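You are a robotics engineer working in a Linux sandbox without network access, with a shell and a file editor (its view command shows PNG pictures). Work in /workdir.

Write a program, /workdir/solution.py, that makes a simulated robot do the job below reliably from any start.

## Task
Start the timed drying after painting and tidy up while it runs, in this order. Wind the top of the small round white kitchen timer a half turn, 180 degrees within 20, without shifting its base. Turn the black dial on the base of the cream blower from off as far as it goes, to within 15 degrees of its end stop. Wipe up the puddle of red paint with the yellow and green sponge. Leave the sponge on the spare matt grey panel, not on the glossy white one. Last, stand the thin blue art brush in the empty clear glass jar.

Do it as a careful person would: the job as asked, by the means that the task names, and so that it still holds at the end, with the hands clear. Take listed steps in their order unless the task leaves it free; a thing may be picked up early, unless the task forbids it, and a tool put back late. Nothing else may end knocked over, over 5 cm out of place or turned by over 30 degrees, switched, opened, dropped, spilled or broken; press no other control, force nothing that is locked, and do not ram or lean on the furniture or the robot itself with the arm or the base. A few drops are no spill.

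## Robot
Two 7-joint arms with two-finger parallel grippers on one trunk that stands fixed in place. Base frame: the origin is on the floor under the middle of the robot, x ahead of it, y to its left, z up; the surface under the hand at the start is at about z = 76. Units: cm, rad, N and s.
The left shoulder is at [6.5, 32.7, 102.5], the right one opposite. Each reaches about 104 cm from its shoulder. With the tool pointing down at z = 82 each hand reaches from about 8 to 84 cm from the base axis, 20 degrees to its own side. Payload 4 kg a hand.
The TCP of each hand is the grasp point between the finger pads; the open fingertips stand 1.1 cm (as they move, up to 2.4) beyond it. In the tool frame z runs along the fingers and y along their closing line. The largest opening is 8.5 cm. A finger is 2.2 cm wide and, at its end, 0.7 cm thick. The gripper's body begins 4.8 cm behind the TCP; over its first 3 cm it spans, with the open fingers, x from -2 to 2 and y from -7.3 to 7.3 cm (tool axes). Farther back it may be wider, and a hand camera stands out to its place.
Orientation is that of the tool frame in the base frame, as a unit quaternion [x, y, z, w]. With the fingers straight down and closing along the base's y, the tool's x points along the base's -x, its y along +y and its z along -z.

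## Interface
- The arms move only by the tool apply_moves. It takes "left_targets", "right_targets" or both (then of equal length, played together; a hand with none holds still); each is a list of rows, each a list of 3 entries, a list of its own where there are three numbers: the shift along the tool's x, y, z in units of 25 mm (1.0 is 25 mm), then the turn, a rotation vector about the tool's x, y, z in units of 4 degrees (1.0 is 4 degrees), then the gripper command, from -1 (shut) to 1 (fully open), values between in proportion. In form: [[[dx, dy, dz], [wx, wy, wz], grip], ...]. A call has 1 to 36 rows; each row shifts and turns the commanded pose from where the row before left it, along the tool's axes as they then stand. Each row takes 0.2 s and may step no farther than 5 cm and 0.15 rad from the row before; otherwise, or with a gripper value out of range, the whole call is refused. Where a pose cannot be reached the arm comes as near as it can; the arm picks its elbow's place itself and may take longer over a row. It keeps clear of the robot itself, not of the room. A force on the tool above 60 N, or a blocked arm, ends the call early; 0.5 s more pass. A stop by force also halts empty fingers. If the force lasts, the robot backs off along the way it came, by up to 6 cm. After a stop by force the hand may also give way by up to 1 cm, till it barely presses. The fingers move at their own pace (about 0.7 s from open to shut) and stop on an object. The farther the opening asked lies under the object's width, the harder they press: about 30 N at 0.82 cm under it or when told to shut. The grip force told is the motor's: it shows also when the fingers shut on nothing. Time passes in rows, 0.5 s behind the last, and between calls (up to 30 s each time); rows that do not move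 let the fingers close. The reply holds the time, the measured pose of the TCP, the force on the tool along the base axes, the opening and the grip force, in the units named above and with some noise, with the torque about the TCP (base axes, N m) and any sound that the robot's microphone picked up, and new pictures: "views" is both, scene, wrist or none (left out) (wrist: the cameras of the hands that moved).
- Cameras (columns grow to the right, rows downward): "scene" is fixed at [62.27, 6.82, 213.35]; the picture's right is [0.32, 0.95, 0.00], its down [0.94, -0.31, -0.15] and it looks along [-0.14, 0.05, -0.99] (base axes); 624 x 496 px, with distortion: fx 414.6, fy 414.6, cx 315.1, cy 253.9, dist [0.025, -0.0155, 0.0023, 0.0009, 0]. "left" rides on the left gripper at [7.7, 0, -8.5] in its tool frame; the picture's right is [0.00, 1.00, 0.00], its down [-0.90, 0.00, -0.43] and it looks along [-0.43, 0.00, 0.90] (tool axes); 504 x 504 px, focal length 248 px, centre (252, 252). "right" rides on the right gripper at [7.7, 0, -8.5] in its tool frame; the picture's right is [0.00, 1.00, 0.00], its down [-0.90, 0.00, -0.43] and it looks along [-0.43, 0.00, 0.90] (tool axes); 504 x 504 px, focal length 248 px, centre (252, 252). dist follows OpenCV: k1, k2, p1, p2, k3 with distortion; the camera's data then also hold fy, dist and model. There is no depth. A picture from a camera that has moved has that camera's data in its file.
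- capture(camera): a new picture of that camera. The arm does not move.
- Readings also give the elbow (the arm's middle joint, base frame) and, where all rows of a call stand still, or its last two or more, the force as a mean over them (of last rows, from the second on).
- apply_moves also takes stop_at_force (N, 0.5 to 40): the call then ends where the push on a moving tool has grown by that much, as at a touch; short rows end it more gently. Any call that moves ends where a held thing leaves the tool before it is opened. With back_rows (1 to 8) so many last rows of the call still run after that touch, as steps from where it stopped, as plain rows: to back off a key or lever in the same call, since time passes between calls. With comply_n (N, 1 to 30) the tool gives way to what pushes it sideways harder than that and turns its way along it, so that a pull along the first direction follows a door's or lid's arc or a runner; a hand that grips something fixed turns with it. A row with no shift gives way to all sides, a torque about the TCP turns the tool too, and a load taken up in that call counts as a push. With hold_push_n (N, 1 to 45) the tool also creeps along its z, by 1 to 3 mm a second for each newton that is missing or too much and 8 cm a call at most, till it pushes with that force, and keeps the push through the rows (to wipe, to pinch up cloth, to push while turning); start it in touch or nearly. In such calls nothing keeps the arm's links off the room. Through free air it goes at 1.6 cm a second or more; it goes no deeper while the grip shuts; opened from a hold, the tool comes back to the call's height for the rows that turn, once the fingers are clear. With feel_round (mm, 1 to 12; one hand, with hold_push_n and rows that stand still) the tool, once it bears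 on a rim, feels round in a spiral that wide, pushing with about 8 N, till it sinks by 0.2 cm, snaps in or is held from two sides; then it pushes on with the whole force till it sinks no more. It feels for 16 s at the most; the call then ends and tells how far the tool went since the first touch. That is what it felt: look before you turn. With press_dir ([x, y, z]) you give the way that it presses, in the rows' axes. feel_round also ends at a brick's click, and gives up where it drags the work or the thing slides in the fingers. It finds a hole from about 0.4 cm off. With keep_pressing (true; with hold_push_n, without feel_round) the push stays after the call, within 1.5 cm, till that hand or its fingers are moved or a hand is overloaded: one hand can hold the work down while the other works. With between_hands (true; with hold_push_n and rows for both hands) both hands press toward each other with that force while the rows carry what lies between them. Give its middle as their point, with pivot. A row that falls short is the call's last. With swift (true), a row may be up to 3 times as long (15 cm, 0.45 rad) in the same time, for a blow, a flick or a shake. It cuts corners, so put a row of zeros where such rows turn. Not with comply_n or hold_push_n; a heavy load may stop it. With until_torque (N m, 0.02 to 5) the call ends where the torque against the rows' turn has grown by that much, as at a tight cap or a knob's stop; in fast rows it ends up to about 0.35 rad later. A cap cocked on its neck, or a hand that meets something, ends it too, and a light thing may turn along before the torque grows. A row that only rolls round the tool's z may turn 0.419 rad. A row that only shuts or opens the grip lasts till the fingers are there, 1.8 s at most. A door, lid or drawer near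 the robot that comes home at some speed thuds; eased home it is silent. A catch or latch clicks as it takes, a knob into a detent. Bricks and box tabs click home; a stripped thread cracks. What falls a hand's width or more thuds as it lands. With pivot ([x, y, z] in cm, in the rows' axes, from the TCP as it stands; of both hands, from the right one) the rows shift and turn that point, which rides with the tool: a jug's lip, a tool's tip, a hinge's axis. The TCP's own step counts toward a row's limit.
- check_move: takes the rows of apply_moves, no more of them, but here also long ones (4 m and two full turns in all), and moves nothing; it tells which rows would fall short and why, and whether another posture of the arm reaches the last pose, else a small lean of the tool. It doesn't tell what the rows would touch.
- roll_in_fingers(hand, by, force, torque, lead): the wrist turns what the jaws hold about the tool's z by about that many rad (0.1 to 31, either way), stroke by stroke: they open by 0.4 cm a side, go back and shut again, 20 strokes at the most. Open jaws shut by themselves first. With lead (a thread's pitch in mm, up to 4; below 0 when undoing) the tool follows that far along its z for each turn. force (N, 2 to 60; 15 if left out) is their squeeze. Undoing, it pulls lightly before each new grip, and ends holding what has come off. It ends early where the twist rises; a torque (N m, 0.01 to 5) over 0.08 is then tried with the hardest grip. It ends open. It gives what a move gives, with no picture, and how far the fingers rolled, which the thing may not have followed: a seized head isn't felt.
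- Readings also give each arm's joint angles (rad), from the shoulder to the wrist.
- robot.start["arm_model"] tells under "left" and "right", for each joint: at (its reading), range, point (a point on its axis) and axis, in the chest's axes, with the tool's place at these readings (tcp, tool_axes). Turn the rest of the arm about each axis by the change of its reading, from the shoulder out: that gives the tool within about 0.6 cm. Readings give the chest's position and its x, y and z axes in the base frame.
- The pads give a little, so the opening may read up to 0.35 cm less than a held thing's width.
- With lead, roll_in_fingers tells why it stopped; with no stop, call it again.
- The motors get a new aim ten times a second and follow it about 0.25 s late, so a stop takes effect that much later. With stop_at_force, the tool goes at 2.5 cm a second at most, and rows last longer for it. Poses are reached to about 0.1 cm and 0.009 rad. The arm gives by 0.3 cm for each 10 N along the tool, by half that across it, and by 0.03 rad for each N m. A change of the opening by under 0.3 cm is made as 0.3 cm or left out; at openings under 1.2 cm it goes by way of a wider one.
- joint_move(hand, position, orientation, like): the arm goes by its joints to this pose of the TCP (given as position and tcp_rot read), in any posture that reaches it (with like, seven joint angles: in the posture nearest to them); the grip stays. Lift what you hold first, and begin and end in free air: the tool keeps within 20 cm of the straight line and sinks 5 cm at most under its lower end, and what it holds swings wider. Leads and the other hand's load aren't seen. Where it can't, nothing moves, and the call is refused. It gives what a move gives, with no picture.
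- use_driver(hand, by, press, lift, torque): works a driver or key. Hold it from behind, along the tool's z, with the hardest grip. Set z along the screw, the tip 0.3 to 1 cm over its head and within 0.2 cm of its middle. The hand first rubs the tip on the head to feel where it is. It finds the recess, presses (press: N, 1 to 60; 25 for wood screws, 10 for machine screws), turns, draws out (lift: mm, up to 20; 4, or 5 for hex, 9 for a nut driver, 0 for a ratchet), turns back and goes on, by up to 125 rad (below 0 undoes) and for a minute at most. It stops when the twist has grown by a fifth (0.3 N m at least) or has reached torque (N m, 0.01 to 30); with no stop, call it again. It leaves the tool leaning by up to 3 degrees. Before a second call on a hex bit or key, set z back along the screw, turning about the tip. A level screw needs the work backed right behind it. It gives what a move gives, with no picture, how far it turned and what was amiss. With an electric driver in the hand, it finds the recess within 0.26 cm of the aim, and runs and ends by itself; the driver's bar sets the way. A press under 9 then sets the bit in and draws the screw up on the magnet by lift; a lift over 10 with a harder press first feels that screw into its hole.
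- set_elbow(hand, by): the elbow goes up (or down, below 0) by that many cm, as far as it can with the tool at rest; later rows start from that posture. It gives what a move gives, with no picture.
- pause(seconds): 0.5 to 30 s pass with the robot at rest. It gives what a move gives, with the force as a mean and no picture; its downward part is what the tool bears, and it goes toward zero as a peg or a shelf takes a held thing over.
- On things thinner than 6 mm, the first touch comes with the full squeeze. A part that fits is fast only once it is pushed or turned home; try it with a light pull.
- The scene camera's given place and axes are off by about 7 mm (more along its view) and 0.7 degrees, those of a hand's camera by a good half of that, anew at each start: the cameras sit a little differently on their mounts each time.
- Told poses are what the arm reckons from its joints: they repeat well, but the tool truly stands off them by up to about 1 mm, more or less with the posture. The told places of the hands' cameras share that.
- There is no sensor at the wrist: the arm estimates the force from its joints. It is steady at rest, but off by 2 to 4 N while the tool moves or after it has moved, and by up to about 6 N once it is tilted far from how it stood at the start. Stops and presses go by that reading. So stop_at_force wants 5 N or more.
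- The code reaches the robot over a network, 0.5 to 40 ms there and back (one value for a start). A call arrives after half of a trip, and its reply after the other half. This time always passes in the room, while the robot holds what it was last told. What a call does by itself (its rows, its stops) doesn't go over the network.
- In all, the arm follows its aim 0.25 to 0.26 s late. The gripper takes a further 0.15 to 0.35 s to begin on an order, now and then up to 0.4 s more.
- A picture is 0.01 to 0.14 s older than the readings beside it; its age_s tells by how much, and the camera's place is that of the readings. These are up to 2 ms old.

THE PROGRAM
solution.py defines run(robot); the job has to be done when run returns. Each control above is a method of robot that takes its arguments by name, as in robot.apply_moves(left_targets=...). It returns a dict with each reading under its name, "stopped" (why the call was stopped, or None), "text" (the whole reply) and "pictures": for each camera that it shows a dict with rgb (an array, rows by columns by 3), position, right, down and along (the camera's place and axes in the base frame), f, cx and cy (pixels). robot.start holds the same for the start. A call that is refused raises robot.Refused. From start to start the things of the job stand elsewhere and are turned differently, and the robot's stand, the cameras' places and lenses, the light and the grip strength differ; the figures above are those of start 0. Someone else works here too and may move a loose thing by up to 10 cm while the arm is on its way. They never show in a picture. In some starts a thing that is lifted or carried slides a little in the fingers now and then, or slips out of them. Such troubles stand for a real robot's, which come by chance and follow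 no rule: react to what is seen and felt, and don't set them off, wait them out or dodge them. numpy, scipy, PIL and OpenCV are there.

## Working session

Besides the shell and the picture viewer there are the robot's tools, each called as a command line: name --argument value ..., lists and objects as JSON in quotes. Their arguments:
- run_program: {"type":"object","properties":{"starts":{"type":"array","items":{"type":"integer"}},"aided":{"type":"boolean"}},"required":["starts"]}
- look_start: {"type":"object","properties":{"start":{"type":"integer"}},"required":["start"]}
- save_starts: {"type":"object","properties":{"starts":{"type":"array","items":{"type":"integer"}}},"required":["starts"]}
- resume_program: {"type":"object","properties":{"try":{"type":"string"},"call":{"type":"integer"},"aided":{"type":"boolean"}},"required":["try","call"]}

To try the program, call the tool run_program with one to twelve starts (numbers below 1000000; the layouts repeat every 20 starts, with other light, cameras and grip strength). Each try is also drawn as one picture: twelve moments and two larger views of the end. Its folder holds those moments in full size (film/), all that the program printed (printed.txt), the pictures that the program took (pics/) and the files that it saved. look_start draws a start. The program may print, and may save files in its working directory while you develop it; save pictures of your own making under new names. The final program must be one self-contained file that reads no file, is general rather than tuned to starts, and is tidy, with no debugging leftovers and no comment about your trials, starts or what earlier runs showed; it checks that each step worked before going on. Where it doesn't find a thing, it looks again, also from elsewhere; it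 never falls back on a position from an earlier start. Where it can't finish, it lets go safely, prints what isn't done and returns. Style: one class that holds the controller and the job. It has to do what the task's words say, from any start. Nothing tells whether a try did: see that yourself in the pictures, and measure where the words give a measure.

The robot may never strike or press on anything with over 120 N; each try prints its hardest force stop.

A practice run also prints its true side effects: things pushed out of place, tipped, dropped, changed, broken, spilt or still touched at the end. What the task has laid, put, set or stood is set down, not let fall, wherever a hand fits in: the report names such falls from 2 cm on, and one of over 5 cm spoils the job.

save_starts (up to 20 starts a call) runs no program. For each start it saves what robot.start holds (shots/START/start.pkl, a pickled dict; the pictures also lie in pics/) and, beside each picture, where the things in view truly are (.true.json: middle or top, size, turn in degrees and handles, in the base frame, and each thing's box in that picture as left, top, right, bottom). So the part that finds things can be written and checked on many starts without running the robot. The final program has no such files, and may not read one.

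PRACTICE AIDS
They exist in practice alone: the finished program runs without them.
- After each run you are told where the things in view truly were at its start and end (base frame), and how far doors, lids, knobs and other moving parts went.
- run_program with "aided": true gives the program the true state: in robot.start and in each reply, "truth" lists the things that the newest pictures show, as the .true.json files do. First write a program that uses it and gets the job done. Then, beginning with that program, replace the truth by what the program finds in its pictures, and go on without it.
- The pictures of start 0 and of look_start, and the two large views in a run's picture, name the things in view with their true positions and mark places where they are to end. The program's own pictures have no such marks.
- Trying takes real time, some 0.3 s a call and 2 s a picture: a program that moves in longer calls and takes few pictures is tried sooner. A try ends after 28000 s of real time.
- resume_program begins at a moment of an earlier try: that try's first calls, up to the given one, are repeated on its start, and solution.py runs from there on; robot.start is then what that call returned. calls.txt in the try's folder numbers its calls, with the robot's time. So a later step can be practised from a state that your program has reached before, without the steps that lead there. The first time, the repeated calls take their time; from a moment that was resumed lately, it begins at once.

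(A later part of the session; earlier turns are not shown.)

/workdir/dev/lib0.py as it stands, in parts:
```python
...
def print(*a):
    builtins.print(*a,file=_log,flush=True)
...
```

```bash
cd /workdir; cat tmp/mont.py tmp/pk.py tmp/summ.py; ls shots/0 shots/0/pics; cat shots/0/pics/*scene.true.json | head -c 6000
```

```text
import cv2,sys,numpy as np
# usage: mont.py out cols scale files...
out,cols,sc=sys.argv[1],int(sys.argv[2]),float(sys.argv[3]); ims=[]
for f in sys.argv[4:]:
    i=cv2.imread(f); i=cv2.resize(i,(int(i.shape[1]*504/i.shape[0]*sc),int(504*sc)),interpolation=cv2.INTER_CUBIC if sc>1 else cv2.INTER_AREA)
    cv2.putText(i,'/'.join(f.split('/')[-3::2])[:-4],(4,14),0,0.45,(0,255,255),1); ims.append(i)
W=max(i.shape[1] for i in ims); ims=[np.pad(i,((0,0),(0,W-i.shape[1]),(0,0))) for i in ims]
while len(ims)%cols: ims.append(ims[0]*0)
cv2.imwrite(out,np.vstack([np.hstack(ims[k:k+cols]) for k in range(0,len(ims),cols)]))
import cv2,sys,pickle,numpy as np
out,cols,sc=sys.argv[1],int(sys.argv[2]),float(sys.argv[3]); ims=[]
for f in sys.argv[4:]:
    i=np.ascontiguousarray(pickle.load(open('runs/'+f+'.pkl','rb'))['pic']['rgb'][...,::-1]); i=cv2.resize(i,(int(i.shape[1]*504/i.shape[0]*sc),int(504*sc)),interpolation=cv2.INTER_CUBIC if sc>1 else cv2.INTER_AREA)
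    cv2.putText(i,f,(4,14),0,0.45,(0,255,255),1); ims.append(i)
while len(ims)%cols: ims.append(ims[0]*0)
cv2.imwrite(out,np.vstack([np.hstack(ims[k:k+cols]) for k in range(0,len(ims),cols)]))
import json,pickle,glob,sys
for s in range(20):
    st=pickle.load(open(f'shots/{s}/start.pkl','rb'))
    th={}
    for c in ['scene','left','right']:
        for t in json.load(open(f'shots/{s}/pics/000_{c}.true.json'))['things']:
            if 'pebble' in t['name']: continue
            th.setdefault(t['name'],t)
    print('==',s,st['left_position'],st['right_position'],st['chest position'],st['pictures']['scene']['position'], st['pictures']['scene']['rgb'].shape, st['pictures']['left']['rgb'].shape,st['pictures']['left']['f'])
    for n,t in th.items():
        print('   ',n,{k:v for k,v in t.items() if k not in('name','box','moves','axis','handles')})
shots/0:
pics
start.pkl

shots/0/pics:
000_left.json
000_left.png
000_left.true.json
000_right.json
000_right.png
000_right.true.json
000_scene.json
000_scene.png
000_scene.true.json
{"time_s": 0.0, "things": [{"name": "dial", "centre": [76.6, 6.3, 80.8], "moves": "turns", "axis": [0.0, 0.0, -1.0], "pivot": [76.6, 6.3, 79.9], "now": 0.0, "shut_open": [0.0, 355.0], "box": [319, 349, 339, 370]}, {"name": "blower dial", "centre": [91.8, 5.9, 81.3], "handles": [[91.8, 5.9, 81.6]], "moves": "turns", "axis": [0.0, 0.0, -1.0], "pivot": [91.8, 5.9, 80.0], "now": -0.0, "shut_open": [0.0, 100.0], "box": [339, 404, 348, 414]}, {"name": "sponge", "centre": [39.1, -13.5, 77.6], "corners": [[43.8, -16.2, 76.3], [43.4, -10.2, 76.3], [34.4, -10.8, 77.7], [34.8, -16.8, 76.3]], "top_z": 79.2, "box": [221, 251, 250, 284]}, {"name": "bare panel", "top": [28.1, -42.6, 76.8], "size": [14.0, 18.0], "yaw": -88.0}, {"name": "art brush", "centre": [45.0,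 61.0, 76.5], "size": [22.5, 0.9, 1.0], "yaw": 112.0, "tilt": 0, "foot_top_z": [76.0, 77.0], "box": [427, 195, 477, 238]}, {"name": "rinsing jar", "centre": [36.9, 40.2, 80.7], "size": [7.6, 7.5, 9.5], "yaw": -108.0, "tilt": 0, "foot_top_z": [76.0, 85.5], "box": [375, 195, 402, 224]}, {"name": "large long pebble", "centre": [49.2, -8.1, 76.8], "size": [2.9, 1.3, 0.8], "yaw": 97.0, "tilt": 0, "foot_top_z": [76.4, 77.2], "box": [257, 289, 265, 294]}, {"name": "large long pebble", "centre": [49.5, -10.8, 76.8], "size": [2.6, 1.2, 0.9], "yaw": -49.0, "tilt": 0, "foot_top_z": [76.4, 77.3], "box": [251, 291, 256, 298]}, {"name": "speckled round pebble", "centre": [49.7, -4.6, 76.8], "size": [2.1, 1.8, 0.9], "yaw": -159.0, "tilt": 0, "foot_top_z": [76.4, 77.3], "box": [269, 286, 274, 292]}, {"name": "round pebble", "centre": [49.5, -2.4, 77.0], "size": [2.1, 1.9, 1.1], "yaw": 125.0, "tilt": 0, "foot_top_z": [76.4, 77.5], "box": [274, 284, 281, 291]}, {"name": "large angular pebble", "centre": [50.8, -6.7, 77.0], "size": [2.8, 2.4, 1.2], "yaw": 99.0, "tilt": 0, "foot_top_z": [76.4, 77.6], "box": [262, 291, 270, 298]}, {"name": "round pebble", "centre": [50.6, -9.9, 76.7], "size": [1.8, 1.4, 0.7], "yaw": -37.0, "tilt": 0, "foot_top_z": [76.4, 77.1]}, {"name": "speckled round pebble", "centre": [50.0, -0.5, 76.7], "size": [1.5, 1.0, 0.7], "yaw": 147.0, "tilt": 0, "foot_top_z": [76.4, 77.1]}, {"name": "round pebble", "centre": [51.8, -4.7, 76.8], "size": [1.7, 1.4, 0.8], "yaw": -108.0, "tilt": 0, "foot_top_z": [76.4, 77.2]}, {"name": "large veined round pebble", "centre": [52.3, -8.6, 76.9], "size": [2.6, 1.9, 1.0], "yaw": 54.0, "tilt": 0, "foot_top_z": [76.4, 77.4], "box": [258, 298, 266, 304]}, {"name": "long pebble", "centre": [51.3, -3.3, 76.7], "size": [1.8, 0.9, 0.6], "yaw":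 -131.0, "tilt": 0, "foot_top_z": [76.4, 77.0]}]}
```

```bash
cd /workdir; python tmp/mont.py tmp/m0.png 3 1.0 shots/{0,1,2,3,4,5}/pics/000_scene.png; cat dev/e1.py; python tmp/summ.py | grep -v "^    " | head -30
```

```text
def inhand(b,h,tag=''):
    t=b.truth('art brush'); p,R=b.pose(h)
    if t: print('   INHAND',tag,b.st['clock'],R.T@(np.array(t['centre'])-p),t['yaw'],t['tilt'],'el',np.degrees(np.arcsin(R[2,0])).round(),b.st[h+'_gripper_width'],b.st[h+'_grasp_force'])
def run(robot):
    b=mk(robot); h='left'
    F=tool(0,0,True)
    jm(b,'right',(42,-36,112),F)
    jm(b,h,(42,36,112),F); b.cap(h)
    for L,z in ((14,78.4),(18,78.4),(12,78.4),(14,78.1),(15.5,78.4)):
        t=b.truth('art brush'); C=np.array(t['centre']); yaw=D(t['yaw']); a=np.array([np.cos(yaw),np.sin(yaw),0])
        G=C+(L-11.25)*a; R=tool(yaw,0,True); G[2]=z
        jm(b,h,G+(0,0,10),R); b.setgrip(h,3)
        b.go(h,[(G+(0,0,2),R),(G,R)],step=2); b.cap(h)
        b.setgrip(h,0); inhand(b,h,'grip L=%s z=%s F=%s'%(L,z,b.st[h+'_ft_force']))
        for k in (1,3,8,18):
            b.go(h,[(G+(0,0,k),R)]); inhand(b,h,'up%d'%k)
        Q=R@Rot.from_rotvec([0,D(-45),0]).as_matrix()
        if Q[2,0]<0: Q=R@Rot.from_rotvec([0,D(45),0]).as_matrix()
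        b.go(h,[(G+(0,0,20),Q)]); inhand(b,h,'tilted')
        b.go(h,[(G+(0,0,18),R)]); inhand(b,h,'back')
        b.go(h,[(G+(5,-8,18),R),(G+(0,0,18),R)]); inhand(b,h,'side')
        b.go(h,[(G+(0,0,0.1),R)],step=2); b.setgrip(h,3); b.go(h,[(G+(0,0,10),R)]); b.cap(h)
== 0 [37.34, 26.89, 113.44] [36.78, -7.57, 115.09] [-0.01, -0.0, 102.49] [ 62.27   6.82 213.35] (496, 624, 3) (504, 504, 3) 248.2
== 1 [43.76, 32.21, 111.7] [45.52, -6.65, 113.23] [0.01, -0.0, 102.47] [ 34.15  -7.96 203.34] (496, 624, 3) (504, 504, 3) 248.2
== 2 [41.2, 20.36, 112.35] [44.07, -12.97, 108.22] [-0.02, -0.02, 102.48] [ 51.99   4.29 206.72] (496, 624, 3) (504, 504, 3) 248.2
== 3 [45.35, 29.95, 107.35] [44.83, -60.43, 104.64] [-0.0, -0.01, 102.48] [  8.24 -13.24 194.24] (496, 624, 3) (504, 504, 3) 248.2
== 4 [42.87, 16.62, 114.39] [42.72, -17.0, 106.81] [-0.0, -0.0, 102.49] [ 74.17   8.41 200.3 ] (496, 624, 3) (504, 504, 3) 248.2
== 5 [40.71, 21.34, 109.06] [43.56, -14.53, 109.23] [0.0, -0.01, 102.49] [ 18.04   6.77 203.98] (496, 624, 3) (504, 504, 3) 248.2
== 6 [37.05, 27.29, 117.54] [37.1, -6.53, 116.27] [0.0, 0.01, 102.49] [ 73.57  13.98 232.56] (496, 624, 3) (504, 504, 3) 248.2
== 7 [39.46, 23.67, 113.42] [37.36, -4.68, 112.36] [-0.01, 0.0, 102.5] [ 65.38  -2.3  200.48] (496, 624, 3) (504, 504, 3) 248.2
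== 8 [41.75, 19.32, 114.78] [35.56, -12.32, 115.49] [0.02, -0.0, 102.47] [ 60.27 -27.76 192.9 ] (496, 624, 3) (504, 504, 3) 248.2
== 9 [40.53, 21.85, 108.52] [45.97, -58.81, 104.66] [0.02, 0.03, 102.48] [ 71.95  -4.59 208.22] (496, 624, 3) (504, 504, 3) 248.2
== 10 [40.73, 21.33, 116.9] [35.21, -13.24, 115.85] [0.01, -0.01, 102.48] [ 74.89 -22.12 197.72] (496, 624, 3) (504, 504, 3) 248.2
== 11 [42.99, 33.29, 111.02] [37.5, -3.17, 111.31] [-0.01, -0.01, 102.49] [ 71.04   7.52 204.66] (496, 624, 3) (504, 504, 3) 248.2
== 12 [42.44, 17.73, 109.94] [43.47, -14.94, 112.86] [-0.01, 0.0, 102.47] [ 11.43  -5.43 193.87] (496, 624, 3) (504, 504, 3) 248.2
== 13 [37.54, 26.66, 115.97] [35.93, -11.28, 115.32] [0.02, 0.01, 102.48] [ 75.16  25.   203.26] (496, 624, 3) (504, 504, 3) 248.2
== 14 [41.32, 20.13, 114.04] [36.23, -10.07, 115.76] [-0.01, -0.01, 102.48] [ 70.66  32.35 201.54] (496, 624, 3) (504, 504, 3) 248.2
== 15 [39.91, 22.81, 116.57] [36.09, -10.58, 116.64] [0.01, -0.0, 102.47] [ 48.28  14.07 198.88] (496, 624, 3) (504, 504, 3) 248.2
== 16 [40.74, 21.28, 112.79] [44.08, -61.46, 104.58] [0.0, -0.0, 102.49] [  7.27 -19.82 197.87] (496, 624, 3) (504, 504, 3) 248.2
== 17 [47.99, 34.97, 107.49] [37.56, -2.28, 113.98] [0.0, -0.0, 102.49] [ 61.55 -45.07 232.42] (496, 624, 3) (504, 504, 3) 248.2
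== 18 [40.36, 21.98, 111.28] [45.39, -59.63, 104.66] [0.0, 0.0, 102.48] [ 13.08  -6.37 197.25] (496, 624, 3) (504, 504, 3) 248.2
== 19 [45.65, 29.55, 110.62] [37.47, -3.01, 110.04] [0.0, 0.0, 102.48] [ 12.54  26.86 229.44] (496, 624, 3) (504, 504, 3) 248.2
```

View /workdir/tmp/m0.png

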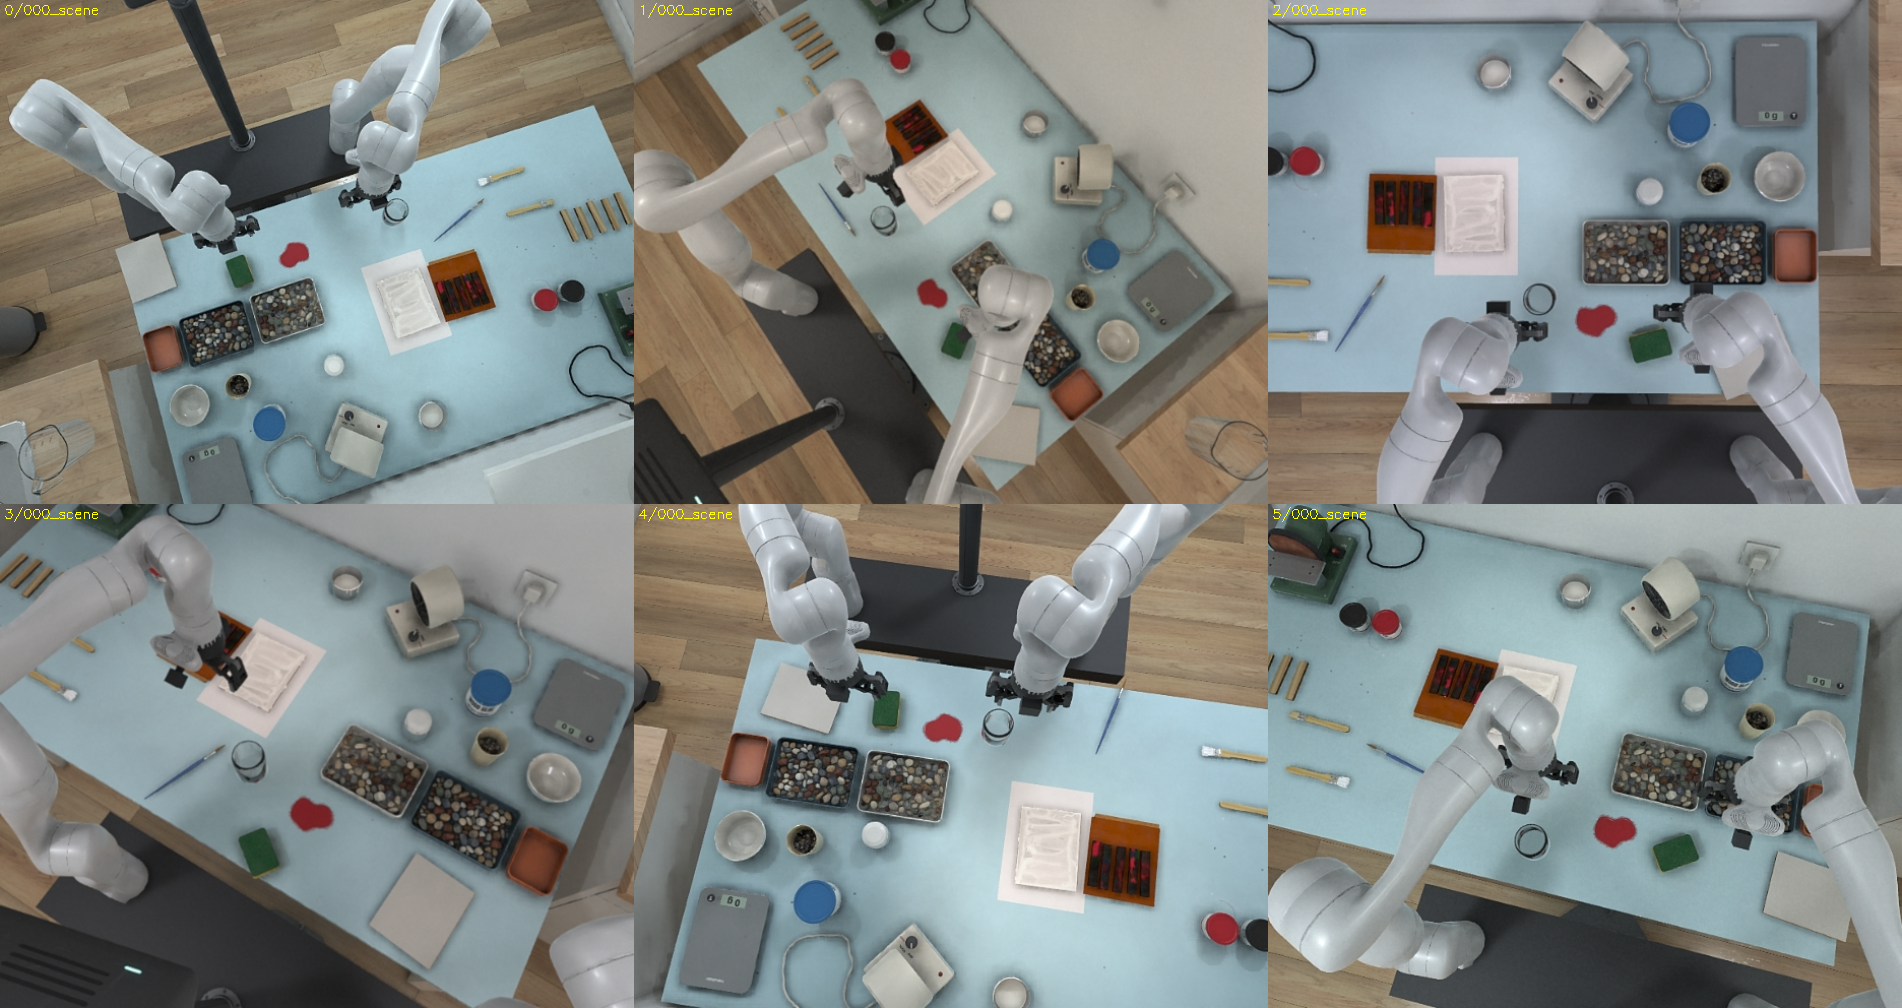

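```bash
cd /workdir; ls runs/006_start1; python tmp/pk.py tmp/m0.png 4 0.95 006_start1/{homeR,homeL,far,timer,knob,mid,sponge,panel}; python tmp/pk.py tmp/m1.png 4 0.95 006_start1/{jar,brush0,brushlow,brushgrip,brushup,pre,in,after}; python - <<'E'
import json,pickle
import numpy as np
for s in range(20):
    th={}
    for c in ['scene','left','right']:
        for t in json.load(open(f'shots/{s}/pics/000_{c}.true.json'))['things']:
            if 'pebble' in t['name']: continue
            th.setdefault(t['name'],t)
    o=[]
    for n in ['dial','blower dial','sponge','bare panel','art brush','rinsing jar']:
        t=th.get(n)
        o.append('-' if t is None else '%s %s'%(np.round((t.get('centre') or t.get('top'))[:2],1),t.get('yaw','')))
    print(s,' | '.join(o), set(th)-{'dial','blower dial','sponge','bare panel','art brush','rinsing jar'})
E
```

```text
after.pkl
brush0.pkl
brushgrip.pkl
brushlow.pkl
brushup.pkl
calls.txt
end.pkl
far.pkl
film
film.png
homeL.pkl
homeR.pkl
in.pkl
jar.pkl
knob.pkl
log.txt
mid.pkl
panel.pkl
pics
pre.pkl
printed.txt
solution.py
sponge.pkl
timer.pkl
0 [76.6  6.3]  | [91.8  5.9]  | [ 39.1 -13.5]  | [ 28.1 -42.6] -88.0 | [45. 61.] 112.0 | [36.9 40.2] -108.0 set()
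1 [72.1 17.5]  | [91.8 10.9]  | [36.5 -5.8]  | [ 32.2 -34.1] -138.0 | [30.8 50.6] -91.0 | [40.5 36.3] 165.0 set()
2 [70.5 -8.1]  | [91.8  5.9]  | [33.1 -8.4]  | [ 30.2 -33.2] -160.0 | [40.6 63.9] -33.0 | [44.6 18.2] 107.0 set()
3 [71. -6.]  | [91.8  5.9]  | [25.2 10.1]  | [ 33.1 -26.5] 82.0 | [33.  36.1] -22.0 | [41.4 22.8] -12.0 {'paper sheet', 'sorting dish', 'glued panel', 'measuring jug'}
4 [ 69.1 -12. ]  | [91.8  0.9]  | [ 36.5 -15.5]  | [ 36.2 -37.8] 169.0 | [29.1 43.1] 165.0 | [38.1 13.7] 90.0 set()
5 [75.7 -7.4]  | [91.8  5.9]  | [ 36.9 -10.2]  | [ 35.1 -42.8] -8.0 | [43.2 60. ] 77.0 | [31.1 23. ] 34.0 set()
6 [71.2 15.5]  | [91.8  5.9]  | [25.   1.2]  | [ 33.5 -29.5] -70.0 | [34.  46.2] 148.0 | [41.3 20.2] -160.0 set()
7 [68.7 21.9]  | [91.8 10.9]  | [38.6 -2.5]  | [ 30.6 -27.5] -134.0 | [40.2 57. ] 133.0 | [25.5  8.7] 67.0 set()
8 [57.5 15. ]  | [91.8  0.9]  | [ 38.8 -12.1]  | [ 34.8 -39.3] -16.0 | [41.2 31.9] -102.0 | [43. 15.] -172.0 {'kitchen timer'}
9 [70. -7.]  | [91.8 10.9]  | [26.4 -0.3]  | [ 36.7 -33.2] -170.0 | [41.5 59. ] 144.0 | [39.2 22. ] -42.0 {'sorting dish', 'measuring jug'}
10 [57.  10.3]  | [96.8  0.9]  | [ 45.5 -23.9]  | [ 33.9 -46.1] 98.0 | [35.3 19.5] -147.0 | [42.1 38.4] -149.0 {'kitchen timer'}
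11 [60.2 23.2]  | [91.8 10.9]  | [31.9 -5.6]  | [ 31.4 -34.4] -166.0 | [42.5 62. ] 142.0 | [24.  35.6] 175.0 set()
12 [71.5 -3.5]  | [91.8  5.9]  | [25.4  0.8]  | [ 34.6 -36.9] -89.0 | [32.3 44. ] -109.0 | [46.2 16. ] 65.0 set()
13 [79.5  5.4]  | [91.8  5.9]  | [ 31.3 -11.6]  | [ 35.6 -31.8] -161.0 | [45.8 64.7] 67.0 | [34.9 17.3] -174.0 set()
14 [75.  -1.2]  | [91.8  5.9]  | [ 39.6 -13.1]  | [ 33.9 -40. ] 54.0 | [28.3 51.8] -84.0 | [44.3 20.2] -164.0 set()
15 [77.1  3.5]  | [91.8  5.9]  | [ 25.8 -11.6]  | [ 32.9 -37.4] -97.0 | [37.9 42.7] 86.0 | [27.  12.5] -149.0 set()
16 [74.2 -8.1]  | [91.8  5.9]  | [24.2  5.8]  | [ 33.9 -31. ] 144.0 | [44.8 25.3] -104.0 | [28.  35.7] -172.0 {'sorting dish', 'measuring jug'}
17 [63.1 19.5]  | [91.8 10.9]  | [27.6 -4.5]  | [ 35.3 -36. ] 153.0 | [26.  57.1] -102.0 | [33.5 38.5] -17.0 {'paper sheet', 'glued panel', 'kitchen timer'}
18 [70.9 -7.5]  | [91.8 10.9]  | [32.7 -7.4]  | [ 33.6 -30.9] -111.0 | [37.5 46.1] 175.0 | [33.3 32.5] 55.0 {'sorting dish', 'measuring jug'}
19 [56.4 17.1]  | [91.8  5.9]  | [27.6 -7.1]  | [ 37.6 -24.8] 178.0 | [35.1 55.1] -131.0 | [29.1 34.4] -27.0 set()
```

View /workdir/tmp/m0.png

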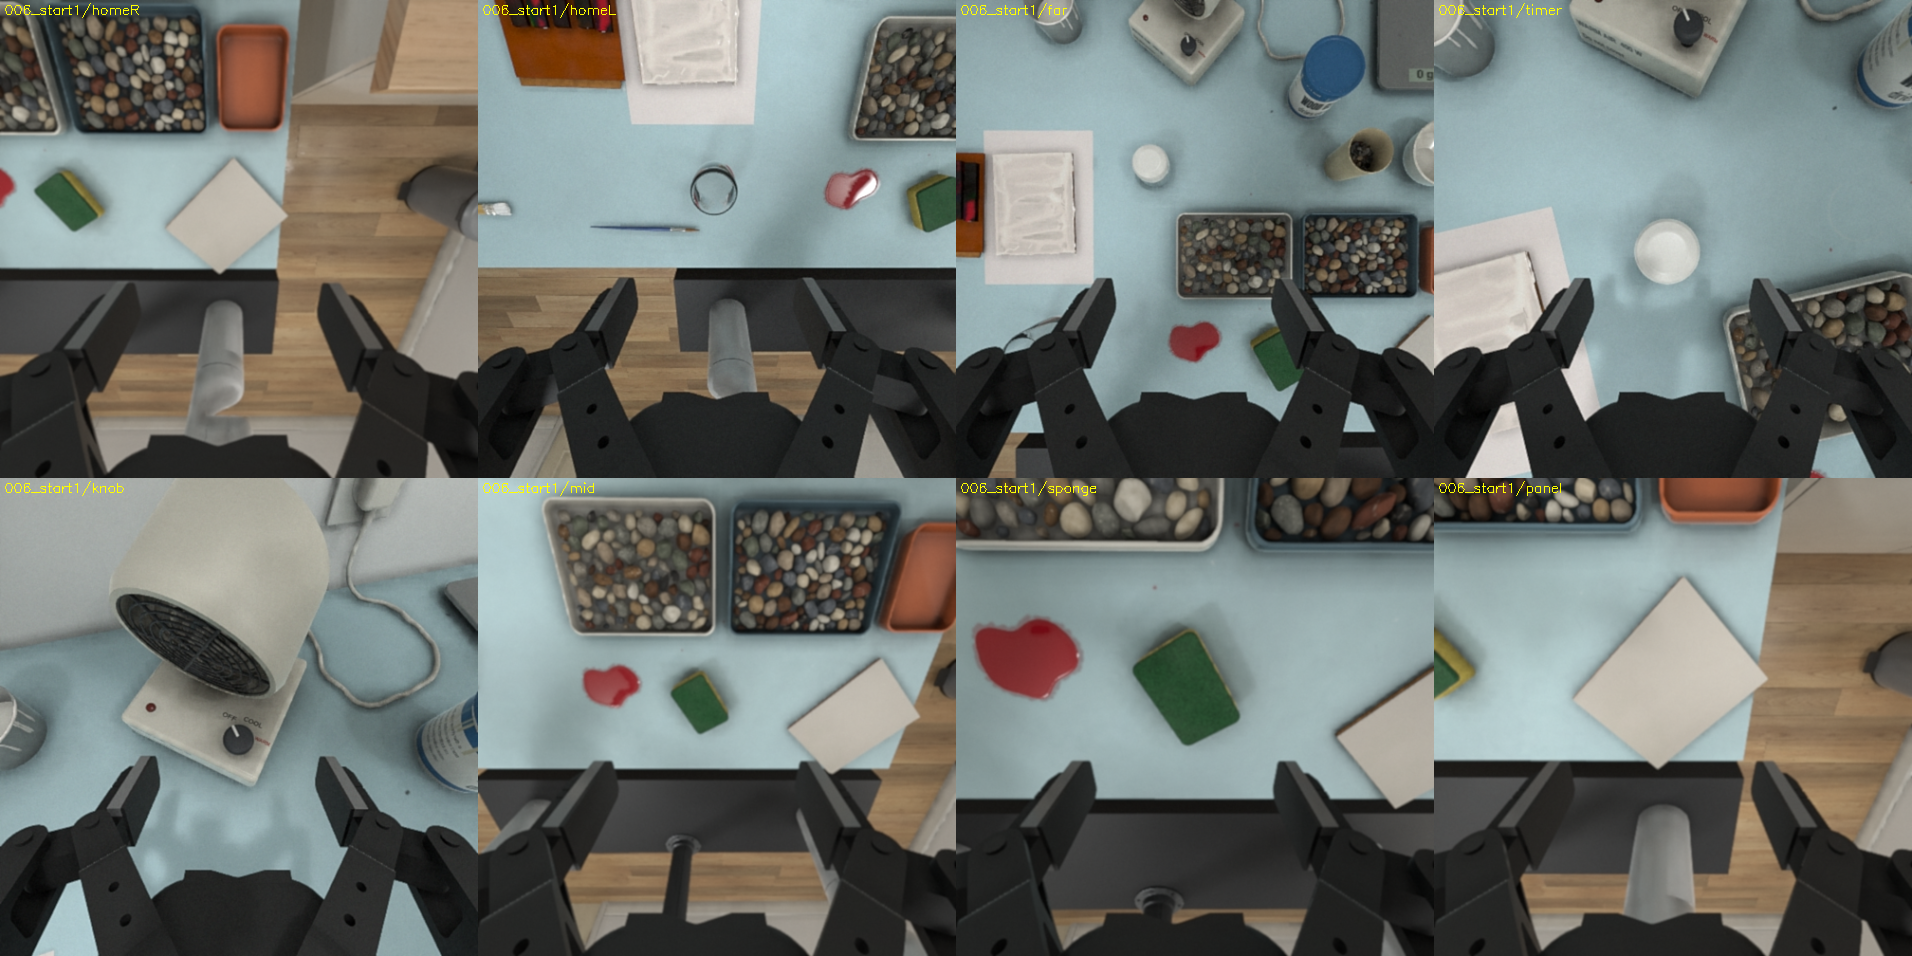

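View /workdir/tmp/m1.png

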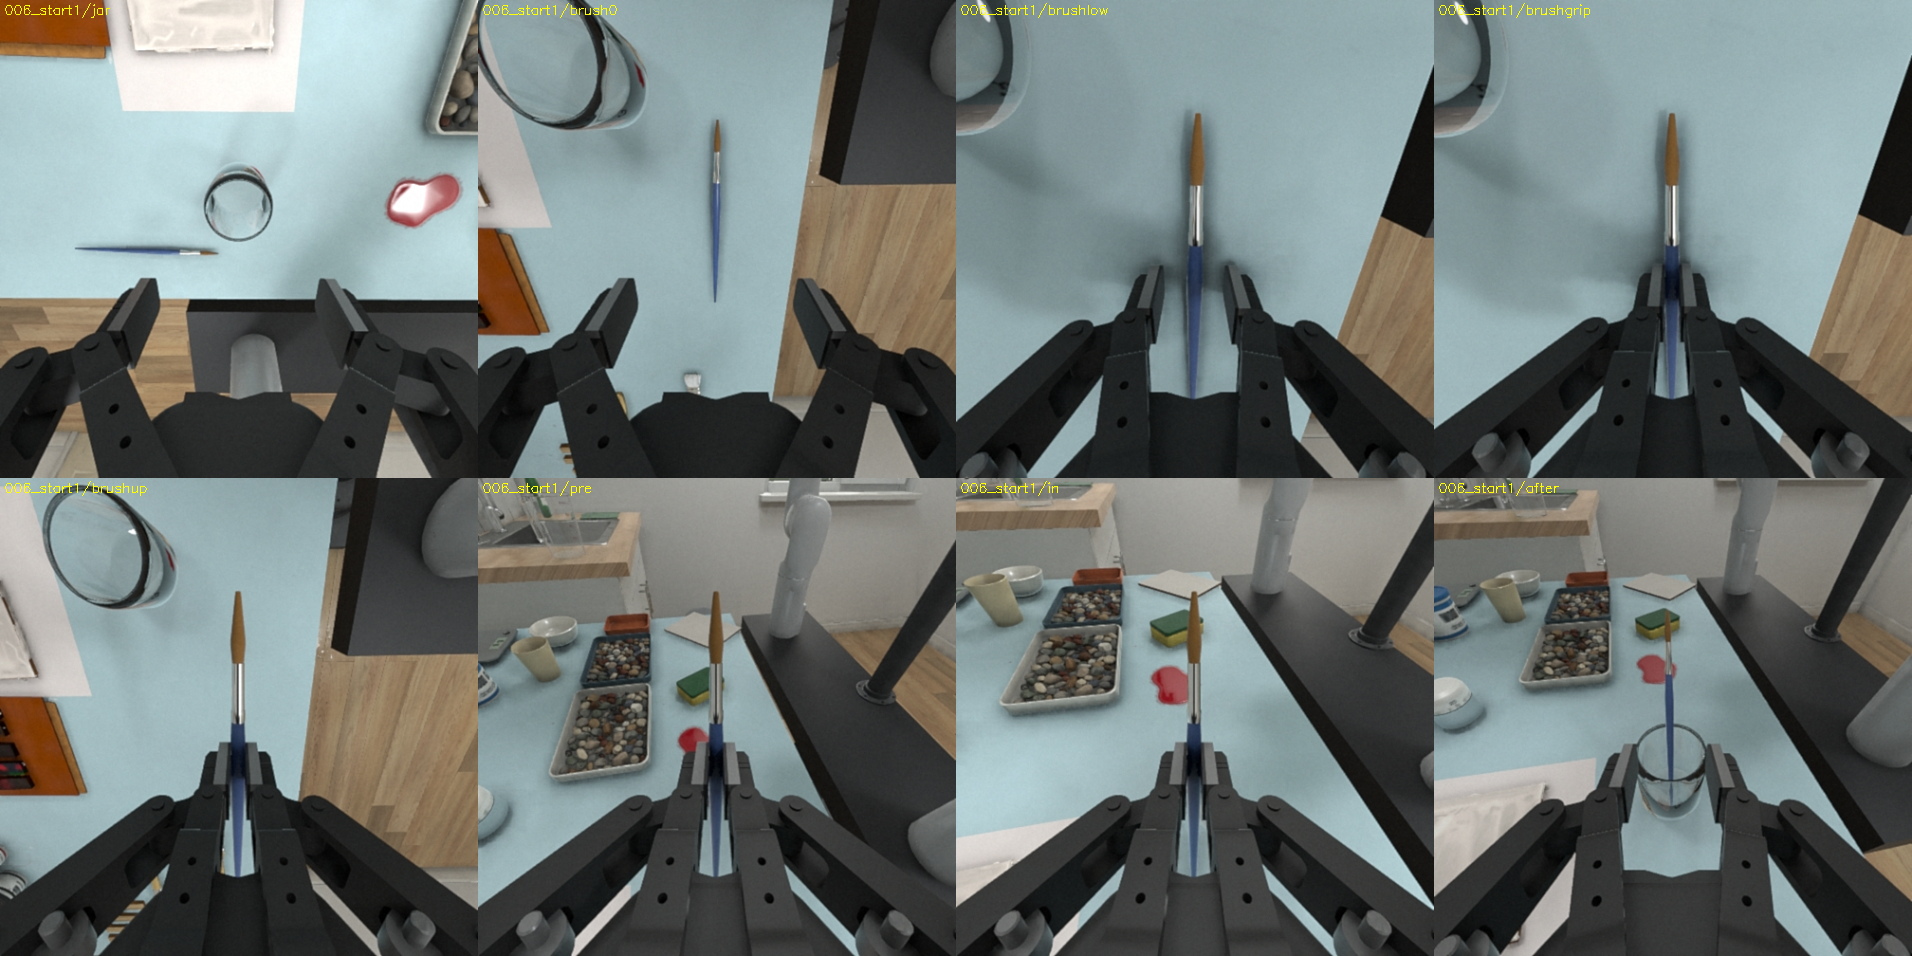

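```bash
cd /workdir; ls runs/004_start10/pics | grep png | tr '\n' ' '; ls runs/004_start10; python - <<'E'
import pickle,numpy as np
ks=set()
for s in range(20):
    st=pickle.load(open(f'shots/{s}/start.pkl','rb'))
    for c in('left','right','scene'):
        p=st['pictures'][c]; ks.add((c,tuple(sorted(p)),round(p['f'],1) if c!='scene' else 0,p['cx'] if c!='scene' else 0))
for k in ks: print(k)
print(st['pictures']['left']['position'],st['pictures']['left']['right'],st['pictures']['left']['down'],st['pictures']['left']['along'],st['left_position'],st['left_tcp_rot'])
print(st.keys())
E
cat runs/004_start10/solution.py | sed -n '/^def run/,$p'
```

```text
000_left.png 000_right.png 000_scene.png 003_left.png 005_left.png 007_left.png 010_left.png 012_left.png 015_left.png 018_left.png 020_left.png 023_left.png 026_left.png 027_left.png 030_left.png 032_left.png 033_left.png 034_left.png 036_left.png 037_left.png 038_left.png 040_left.png 041_left.png 042_left.png 044_left.png 045_left.png 046_left.png 048_left.png 049_left.png 050_left.png 051_left.png 053_left.png calls.txt
film
film.png
pics
printed.txt
solution.py
('right', ('age_s', 'along', 'cx', 'cy', 'down', 'f', 'position', 'rgb', 'right'), 248.2, 252.0)
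('scene', ('age_s', 'along', 'cx', 'cy', 'dist', 'down', 'f', 'fy', 'model', 'position', 'rgb', 'right'), 0, 0)
('left', ('age_s', 'along', 'cx', 'cy', 'down', 'f', 'position', 'rgb', 'right'), 248.2, 252.0)
[ 38.    29.48 119.06] [-0.0016  1.      0.0029] [9.028e-01 2.000e-04 4.301e-01] [ 0.4301  0.0032 -0.9028] [45.65, 29.55, 110.62] [-0.001, 1.0, 0.001, 0.0]
dict_keys(['stopped', 'text', 'clock', 'left_position', 'left_tcp_rot', 'left_ft_force', 'left_ft_torque', 'left_gripper_width', 'left_grasp_force', 'left_joint angles', 'left_elbow', 'right_position', 'right_tcp_rot', 'right_ft_force', 'right_ft_torque', 'right_gripper_width', 'right_grasp_force', 'right_joint angles', 'right_elbow', 'chest position', 'chest axes', 'pictures', 'arm_model'])
def run(robot):
    b=mk(robot)
    T=np.array(b.truth('dial')['centre']); K=np.array(b.truth('blower dial')['centre'])
    h='left' if T[1]>0 else 'right'; sh=b.kin[h].pt[1]
    az=np.arctan2(T[1]-sh[1],T[0]-sh[0]); u=np.array([np.cos(az),np.sin(az),0])
    tilt=D(22) if np.hypot(*(T-sh)[:2])>65 else 0
    R=tool(az,tilt,True)
    jm(b,h,T+(0,0,14),R); b.cap(h)
    g=T+(0,0,1.4)
    for k in range(3):
        R0=tool(az+D(31),tilt,True)
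        b.go(h,[(g+(0,0,(k==0)*3),R0),(g,R0)])
        b.setgrip(h,0,1,views='wrist'); b.tr('dial','kitchen timer')
        pr=g-np.array([0,0,1.0])-u*(0.0,0.3,0.6)[k]
        b.go(h,[(pr,R0)],step=0.3)
        rep=b.go(h,arc(pr,R0,pr,D(-62),10),views='wrist'); b.tr('dial','kitchen timer')
        b.go(h,[(g,None)],step=0.5)
        b.setgrip(h,7.8,1,views='wrist'); b.tr('dial','kitchen timer')
    b.go(h,[(T+(0,0,12),R)],views='wrist'); b.tr('dial','kitchen timer')
    if h=='right':
        jm(b,h,(40,-30,110),tool(0,0,True)); h='left'; sh=b.kin[h].pt[1]
    az=np.arctan2(K[1]-sh[1],K[0]-sh[0]); u=np.array([np.cos(az),np.sin(az),0])
    tilt=D(50) if K[0]<94 else D(58)
    R=tool(az,tilt,True); g=K+(0,0,1.2)
    jm(b,h,g-8*u+(0,0,10),R); b.cap(h)
    b.setgrip(h,5)
    b.go(h,[(g-3*u+(0,0,4),R)],views='wrist')
    for k in range(3):
        R0=tool(az+D(20),tilt,True)
        b.go(h,[(g+(0,0,(k==0)*2),R0),(g,R0)],views='wrist')
        b.setgrip(h,0,1,views='wrist'); b.tr('blower dial','blower')
        for j in range(4 if k==2 else 1):
            p,Q=b.cmd[h]
            rep=b.go(h,arc(p,Q,p,D(-10 if k==2 else -40),4 if k==2 else 10),views='wrist'); b.tr('blower dial','blower')
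        b.setgrip(h,5,1,views='wrist'); b.tr('blower dial','blower')
    b.go(h,[(g-3*u+(0,0,4),R)],views='wrist'); print([t['name'] for t in b.st['truth']])
```

```bash
cd /workdir; python tmp/mont.py tmp/m0.png 4 0.95 runs/004_start10/pics/{003,005,007,010,012,015,026,027}_left.png
```

```text
(no output)
```

View /workdir/tmp/m0.png

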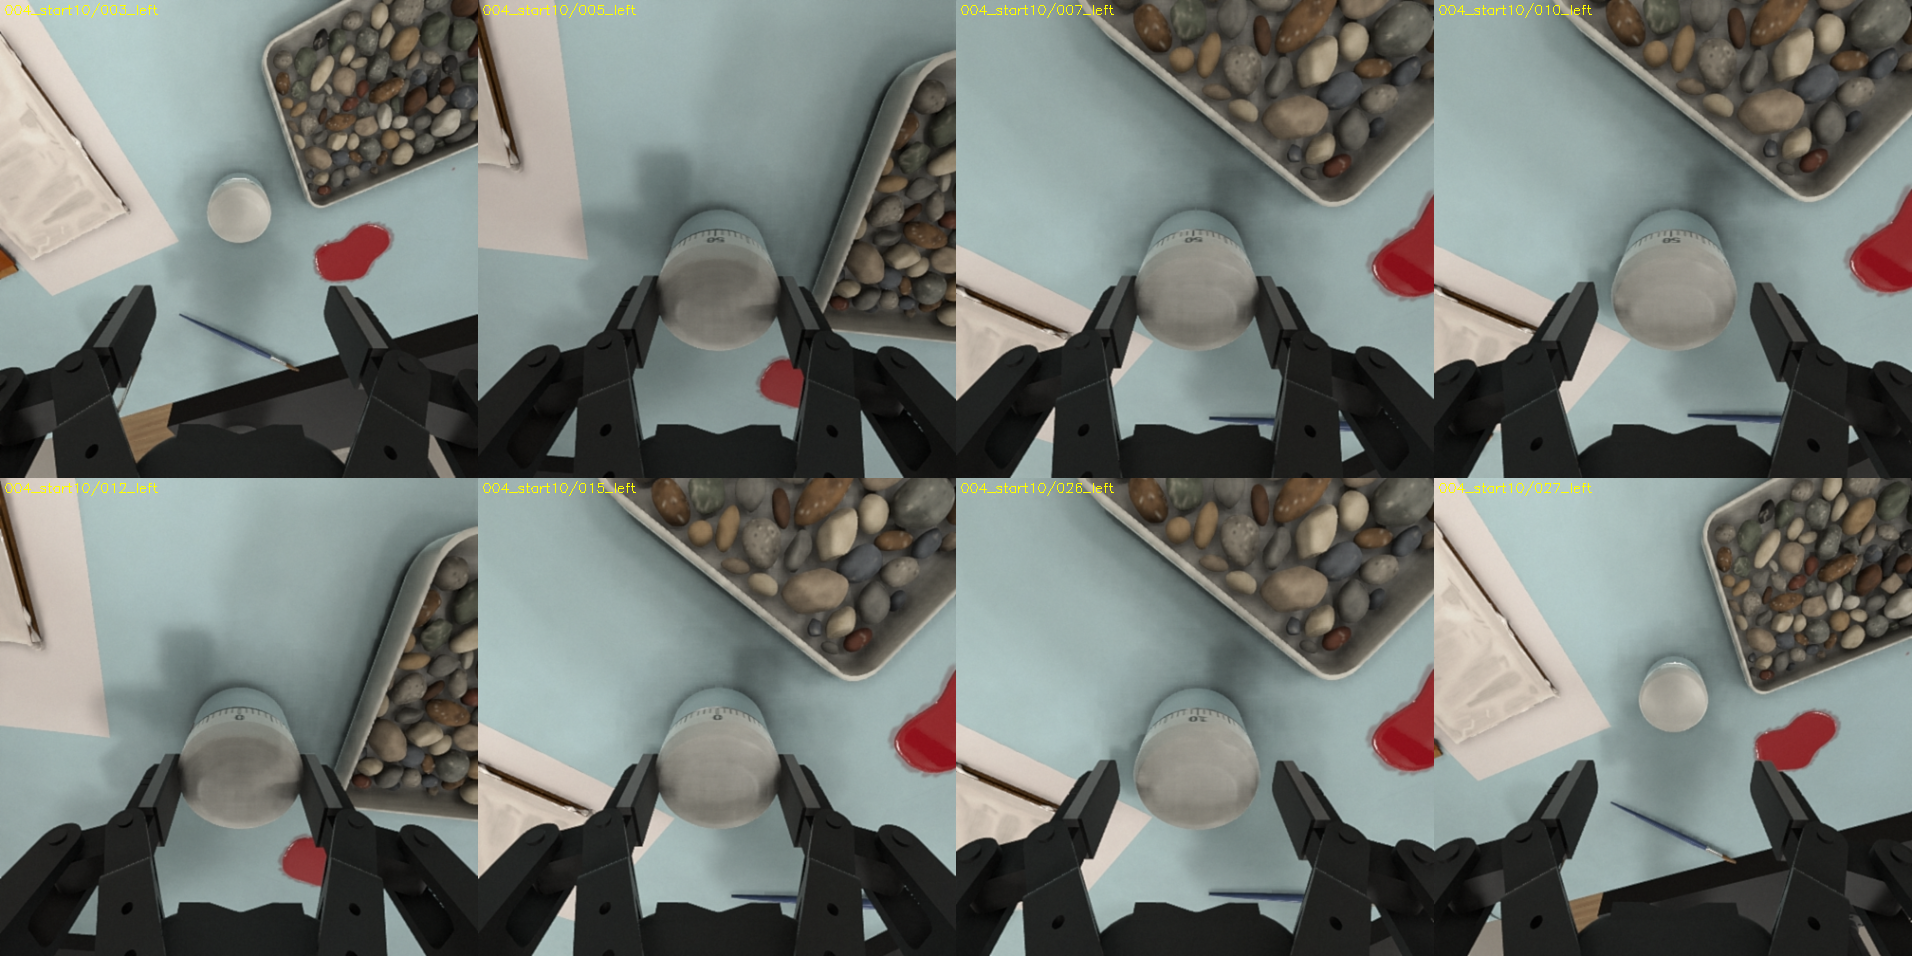

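```bash
cd /workdir; cat > tmp/cal.py <<'E'
import pickle,numpy as np,cv2,glob
from scipy.spatial.transform import Rotation as Rot
np.set_printoptions(precision=2,suppress=True,linewidth=170)
def load(r,n):
    d=pickle.load(open(f'runs/{r}/{n}.pkl','rb')); return d
def proj(pic,P,off=0):
    A=np.array([pic['right'],pic['down'],pic['along']]); q=(P-np.array(pic['position'])-off)@A.T
    return np.stack([q[...,0]/q[...,2]*pic['f']+pic['cx'],q[...,1]/q[...,2]*pic['f']+pic['cy']],-1)
if __name__=='__main__':
    ims=[]
    for r,ns in (('006_start1',['homeL','far','timer','knob','jar']),('006_start2',['homeR','mid','sponge','panel'])):
        ds=[load(r,n) for n in ns]; print([d['width'] for d in ds],[d['cam'] for d in ds])
        d=ds[0]; p,R=d['pose']; pic=d['pic']
        print(R.T@(np.array(pic['position'])-p), (np.array([pic['right'],pic['down'],pic['along']])@R).round(4).tolist())
        m=np.max([x['pic']['rgb'] for x in ds if x['cam']==d['cam']],0)
        im=cv2.resize(np.clip(m[270:504,60:444,::-1]*1.6,0,255).astype(np.uint8),None,fx=4,fy=4,interpolation=cv2.INTER_CUBIC)
        for s in(1,-1):
            P=np.array([[-1.1,4.26,-2],[-1.1,4.26,1.1],[1.1,4.26,1.1],[1.1,4.96,1.1],[1.1,4.96,-2]])*[1,s,1]
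            uv=(proj(pic,P@R.T+p)-[60,270]+0.5)*4
            cv2.polylines(im,[uv.astype(np.int32)],False,(0,0,255),1)
        ims.append(im[:560])
    cv2.imwrite('tmp/v.png',np.vstack(ims))
E
python tmp/cal.py
```

```text
[None, None, None, None, None] ['left', 'left', 'left', 'left', 'left']
[ 7.68 -0.11 -8.43] [[-0.0012, 1.0, 0.0], [-0.902, -0.001, -0.4319], [-0.4319, -0.0006, 0.902]]
[None, None, None, None] ['right', 'right', 'right', 'right']
[ 7.67  0.12 -8.41] [[0.0016, 1.0, -0.0004], [-0.9025, 0.0012, -0.4305], [-0.4305, 0.0011, 0.9025]]
```

View /workdir/tmp/v.png

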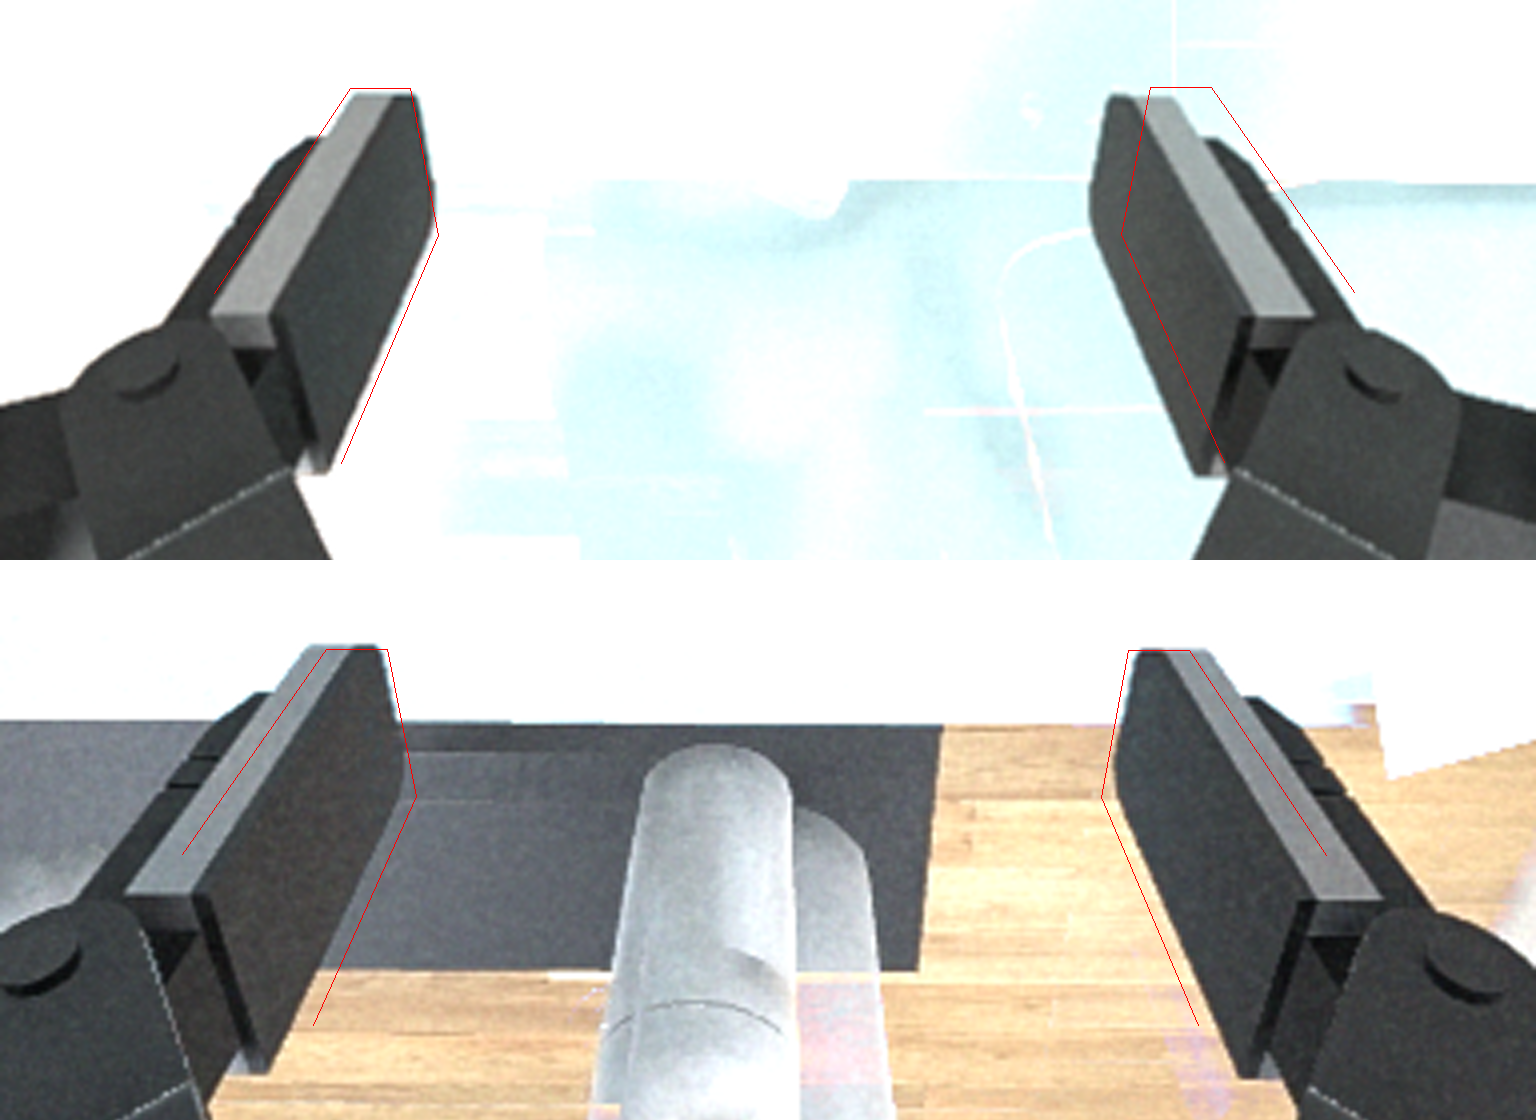

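```bash
cd /workdir; cat > tmp/col.py <<'E'
from cal import *
import json
def table(rgb):
    x=cv2.blur(rgb.astype(np.float32),(5,5))[::4,::4].reshape(-1,3)+1
    a=np.log(x[:,0]/x[:,1]); b=np.log(x[:,2]/x[:,1])
    m=(a<-0.05)&(a>-0.45)&(b>-0.12)&(b<0.2)&(x[:,1]>70)
    return np.median(x[m],0),m.mean()
def at(pic,P):
    u,v=proj(pic,np.array(P,float)); 
    if not(2<u<501 and 2<v<501): return None
    return pic['rgb'][int(round(v))-1:int(round(v))+2,int(round(u))-1:int(round(u))+2].reshape(-1,3).mean(0)
def f(c,t):
    c=(c+1)/t; return '%5.2f %5.2f %4.2f'%(np.log(c[0]/c[1]),np.log(c[2]/c[1]),c[1])
for r in sorted(glob.glob('runs/006*')):
    r=r[5:]; o=[]
    for n,th,z in(('far','dial',82),('timer','dial',82),('knob','blower dial',82),('knob','B',80),('homeR','sponge',79.2),('sponge','sponge',79.2),('homeR','bare panel',76.8),('panel','bare panel',76.8),('far','P',76)):
        d=load(r,n); pic=d['pic']; t,fr=table(pic['rgb']); T={x['name']:x for x in d['truth']}
        if th=='B': P=np.array(T['blower dial']['centre'])+(-2.5,0,0)
        elif th=='P': P=np.array(T['blower dial']['centre'])+(-34,28,0)
        else: P=np.array(T[th].get('centre') or T[th]['top'])
        P[2]=z; c=at(pic,P); o.append(f(c,t) if c is not None else '-')
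    print(r,t.round(),' | '.join(o))
for s in range(20):
    st=pickle.load(open(f'shots/{s}/start.pkl','rb')); o=[]
    for c in('left','right'):
        t,fr=table(st['pictures'][c]['rgb']); o.append('%s %s %.2f'%(t.round(),f(t-1,np.ones(3)*200),fr))
    print(s,o)
E
cd /workdir && PYTHONPATH=tmp python tmp/col.py
```

```text
Traceback (most recent call last):
  File "/workdir/tmp/col.py", line 1, in <module>
    from cal import *
  File "/workdir/tmp/cal.py", line 1, in <module>
    import pickle,numpy as np,cv2,glob
ModuleNotFoundError: No module named 'cv2'
```

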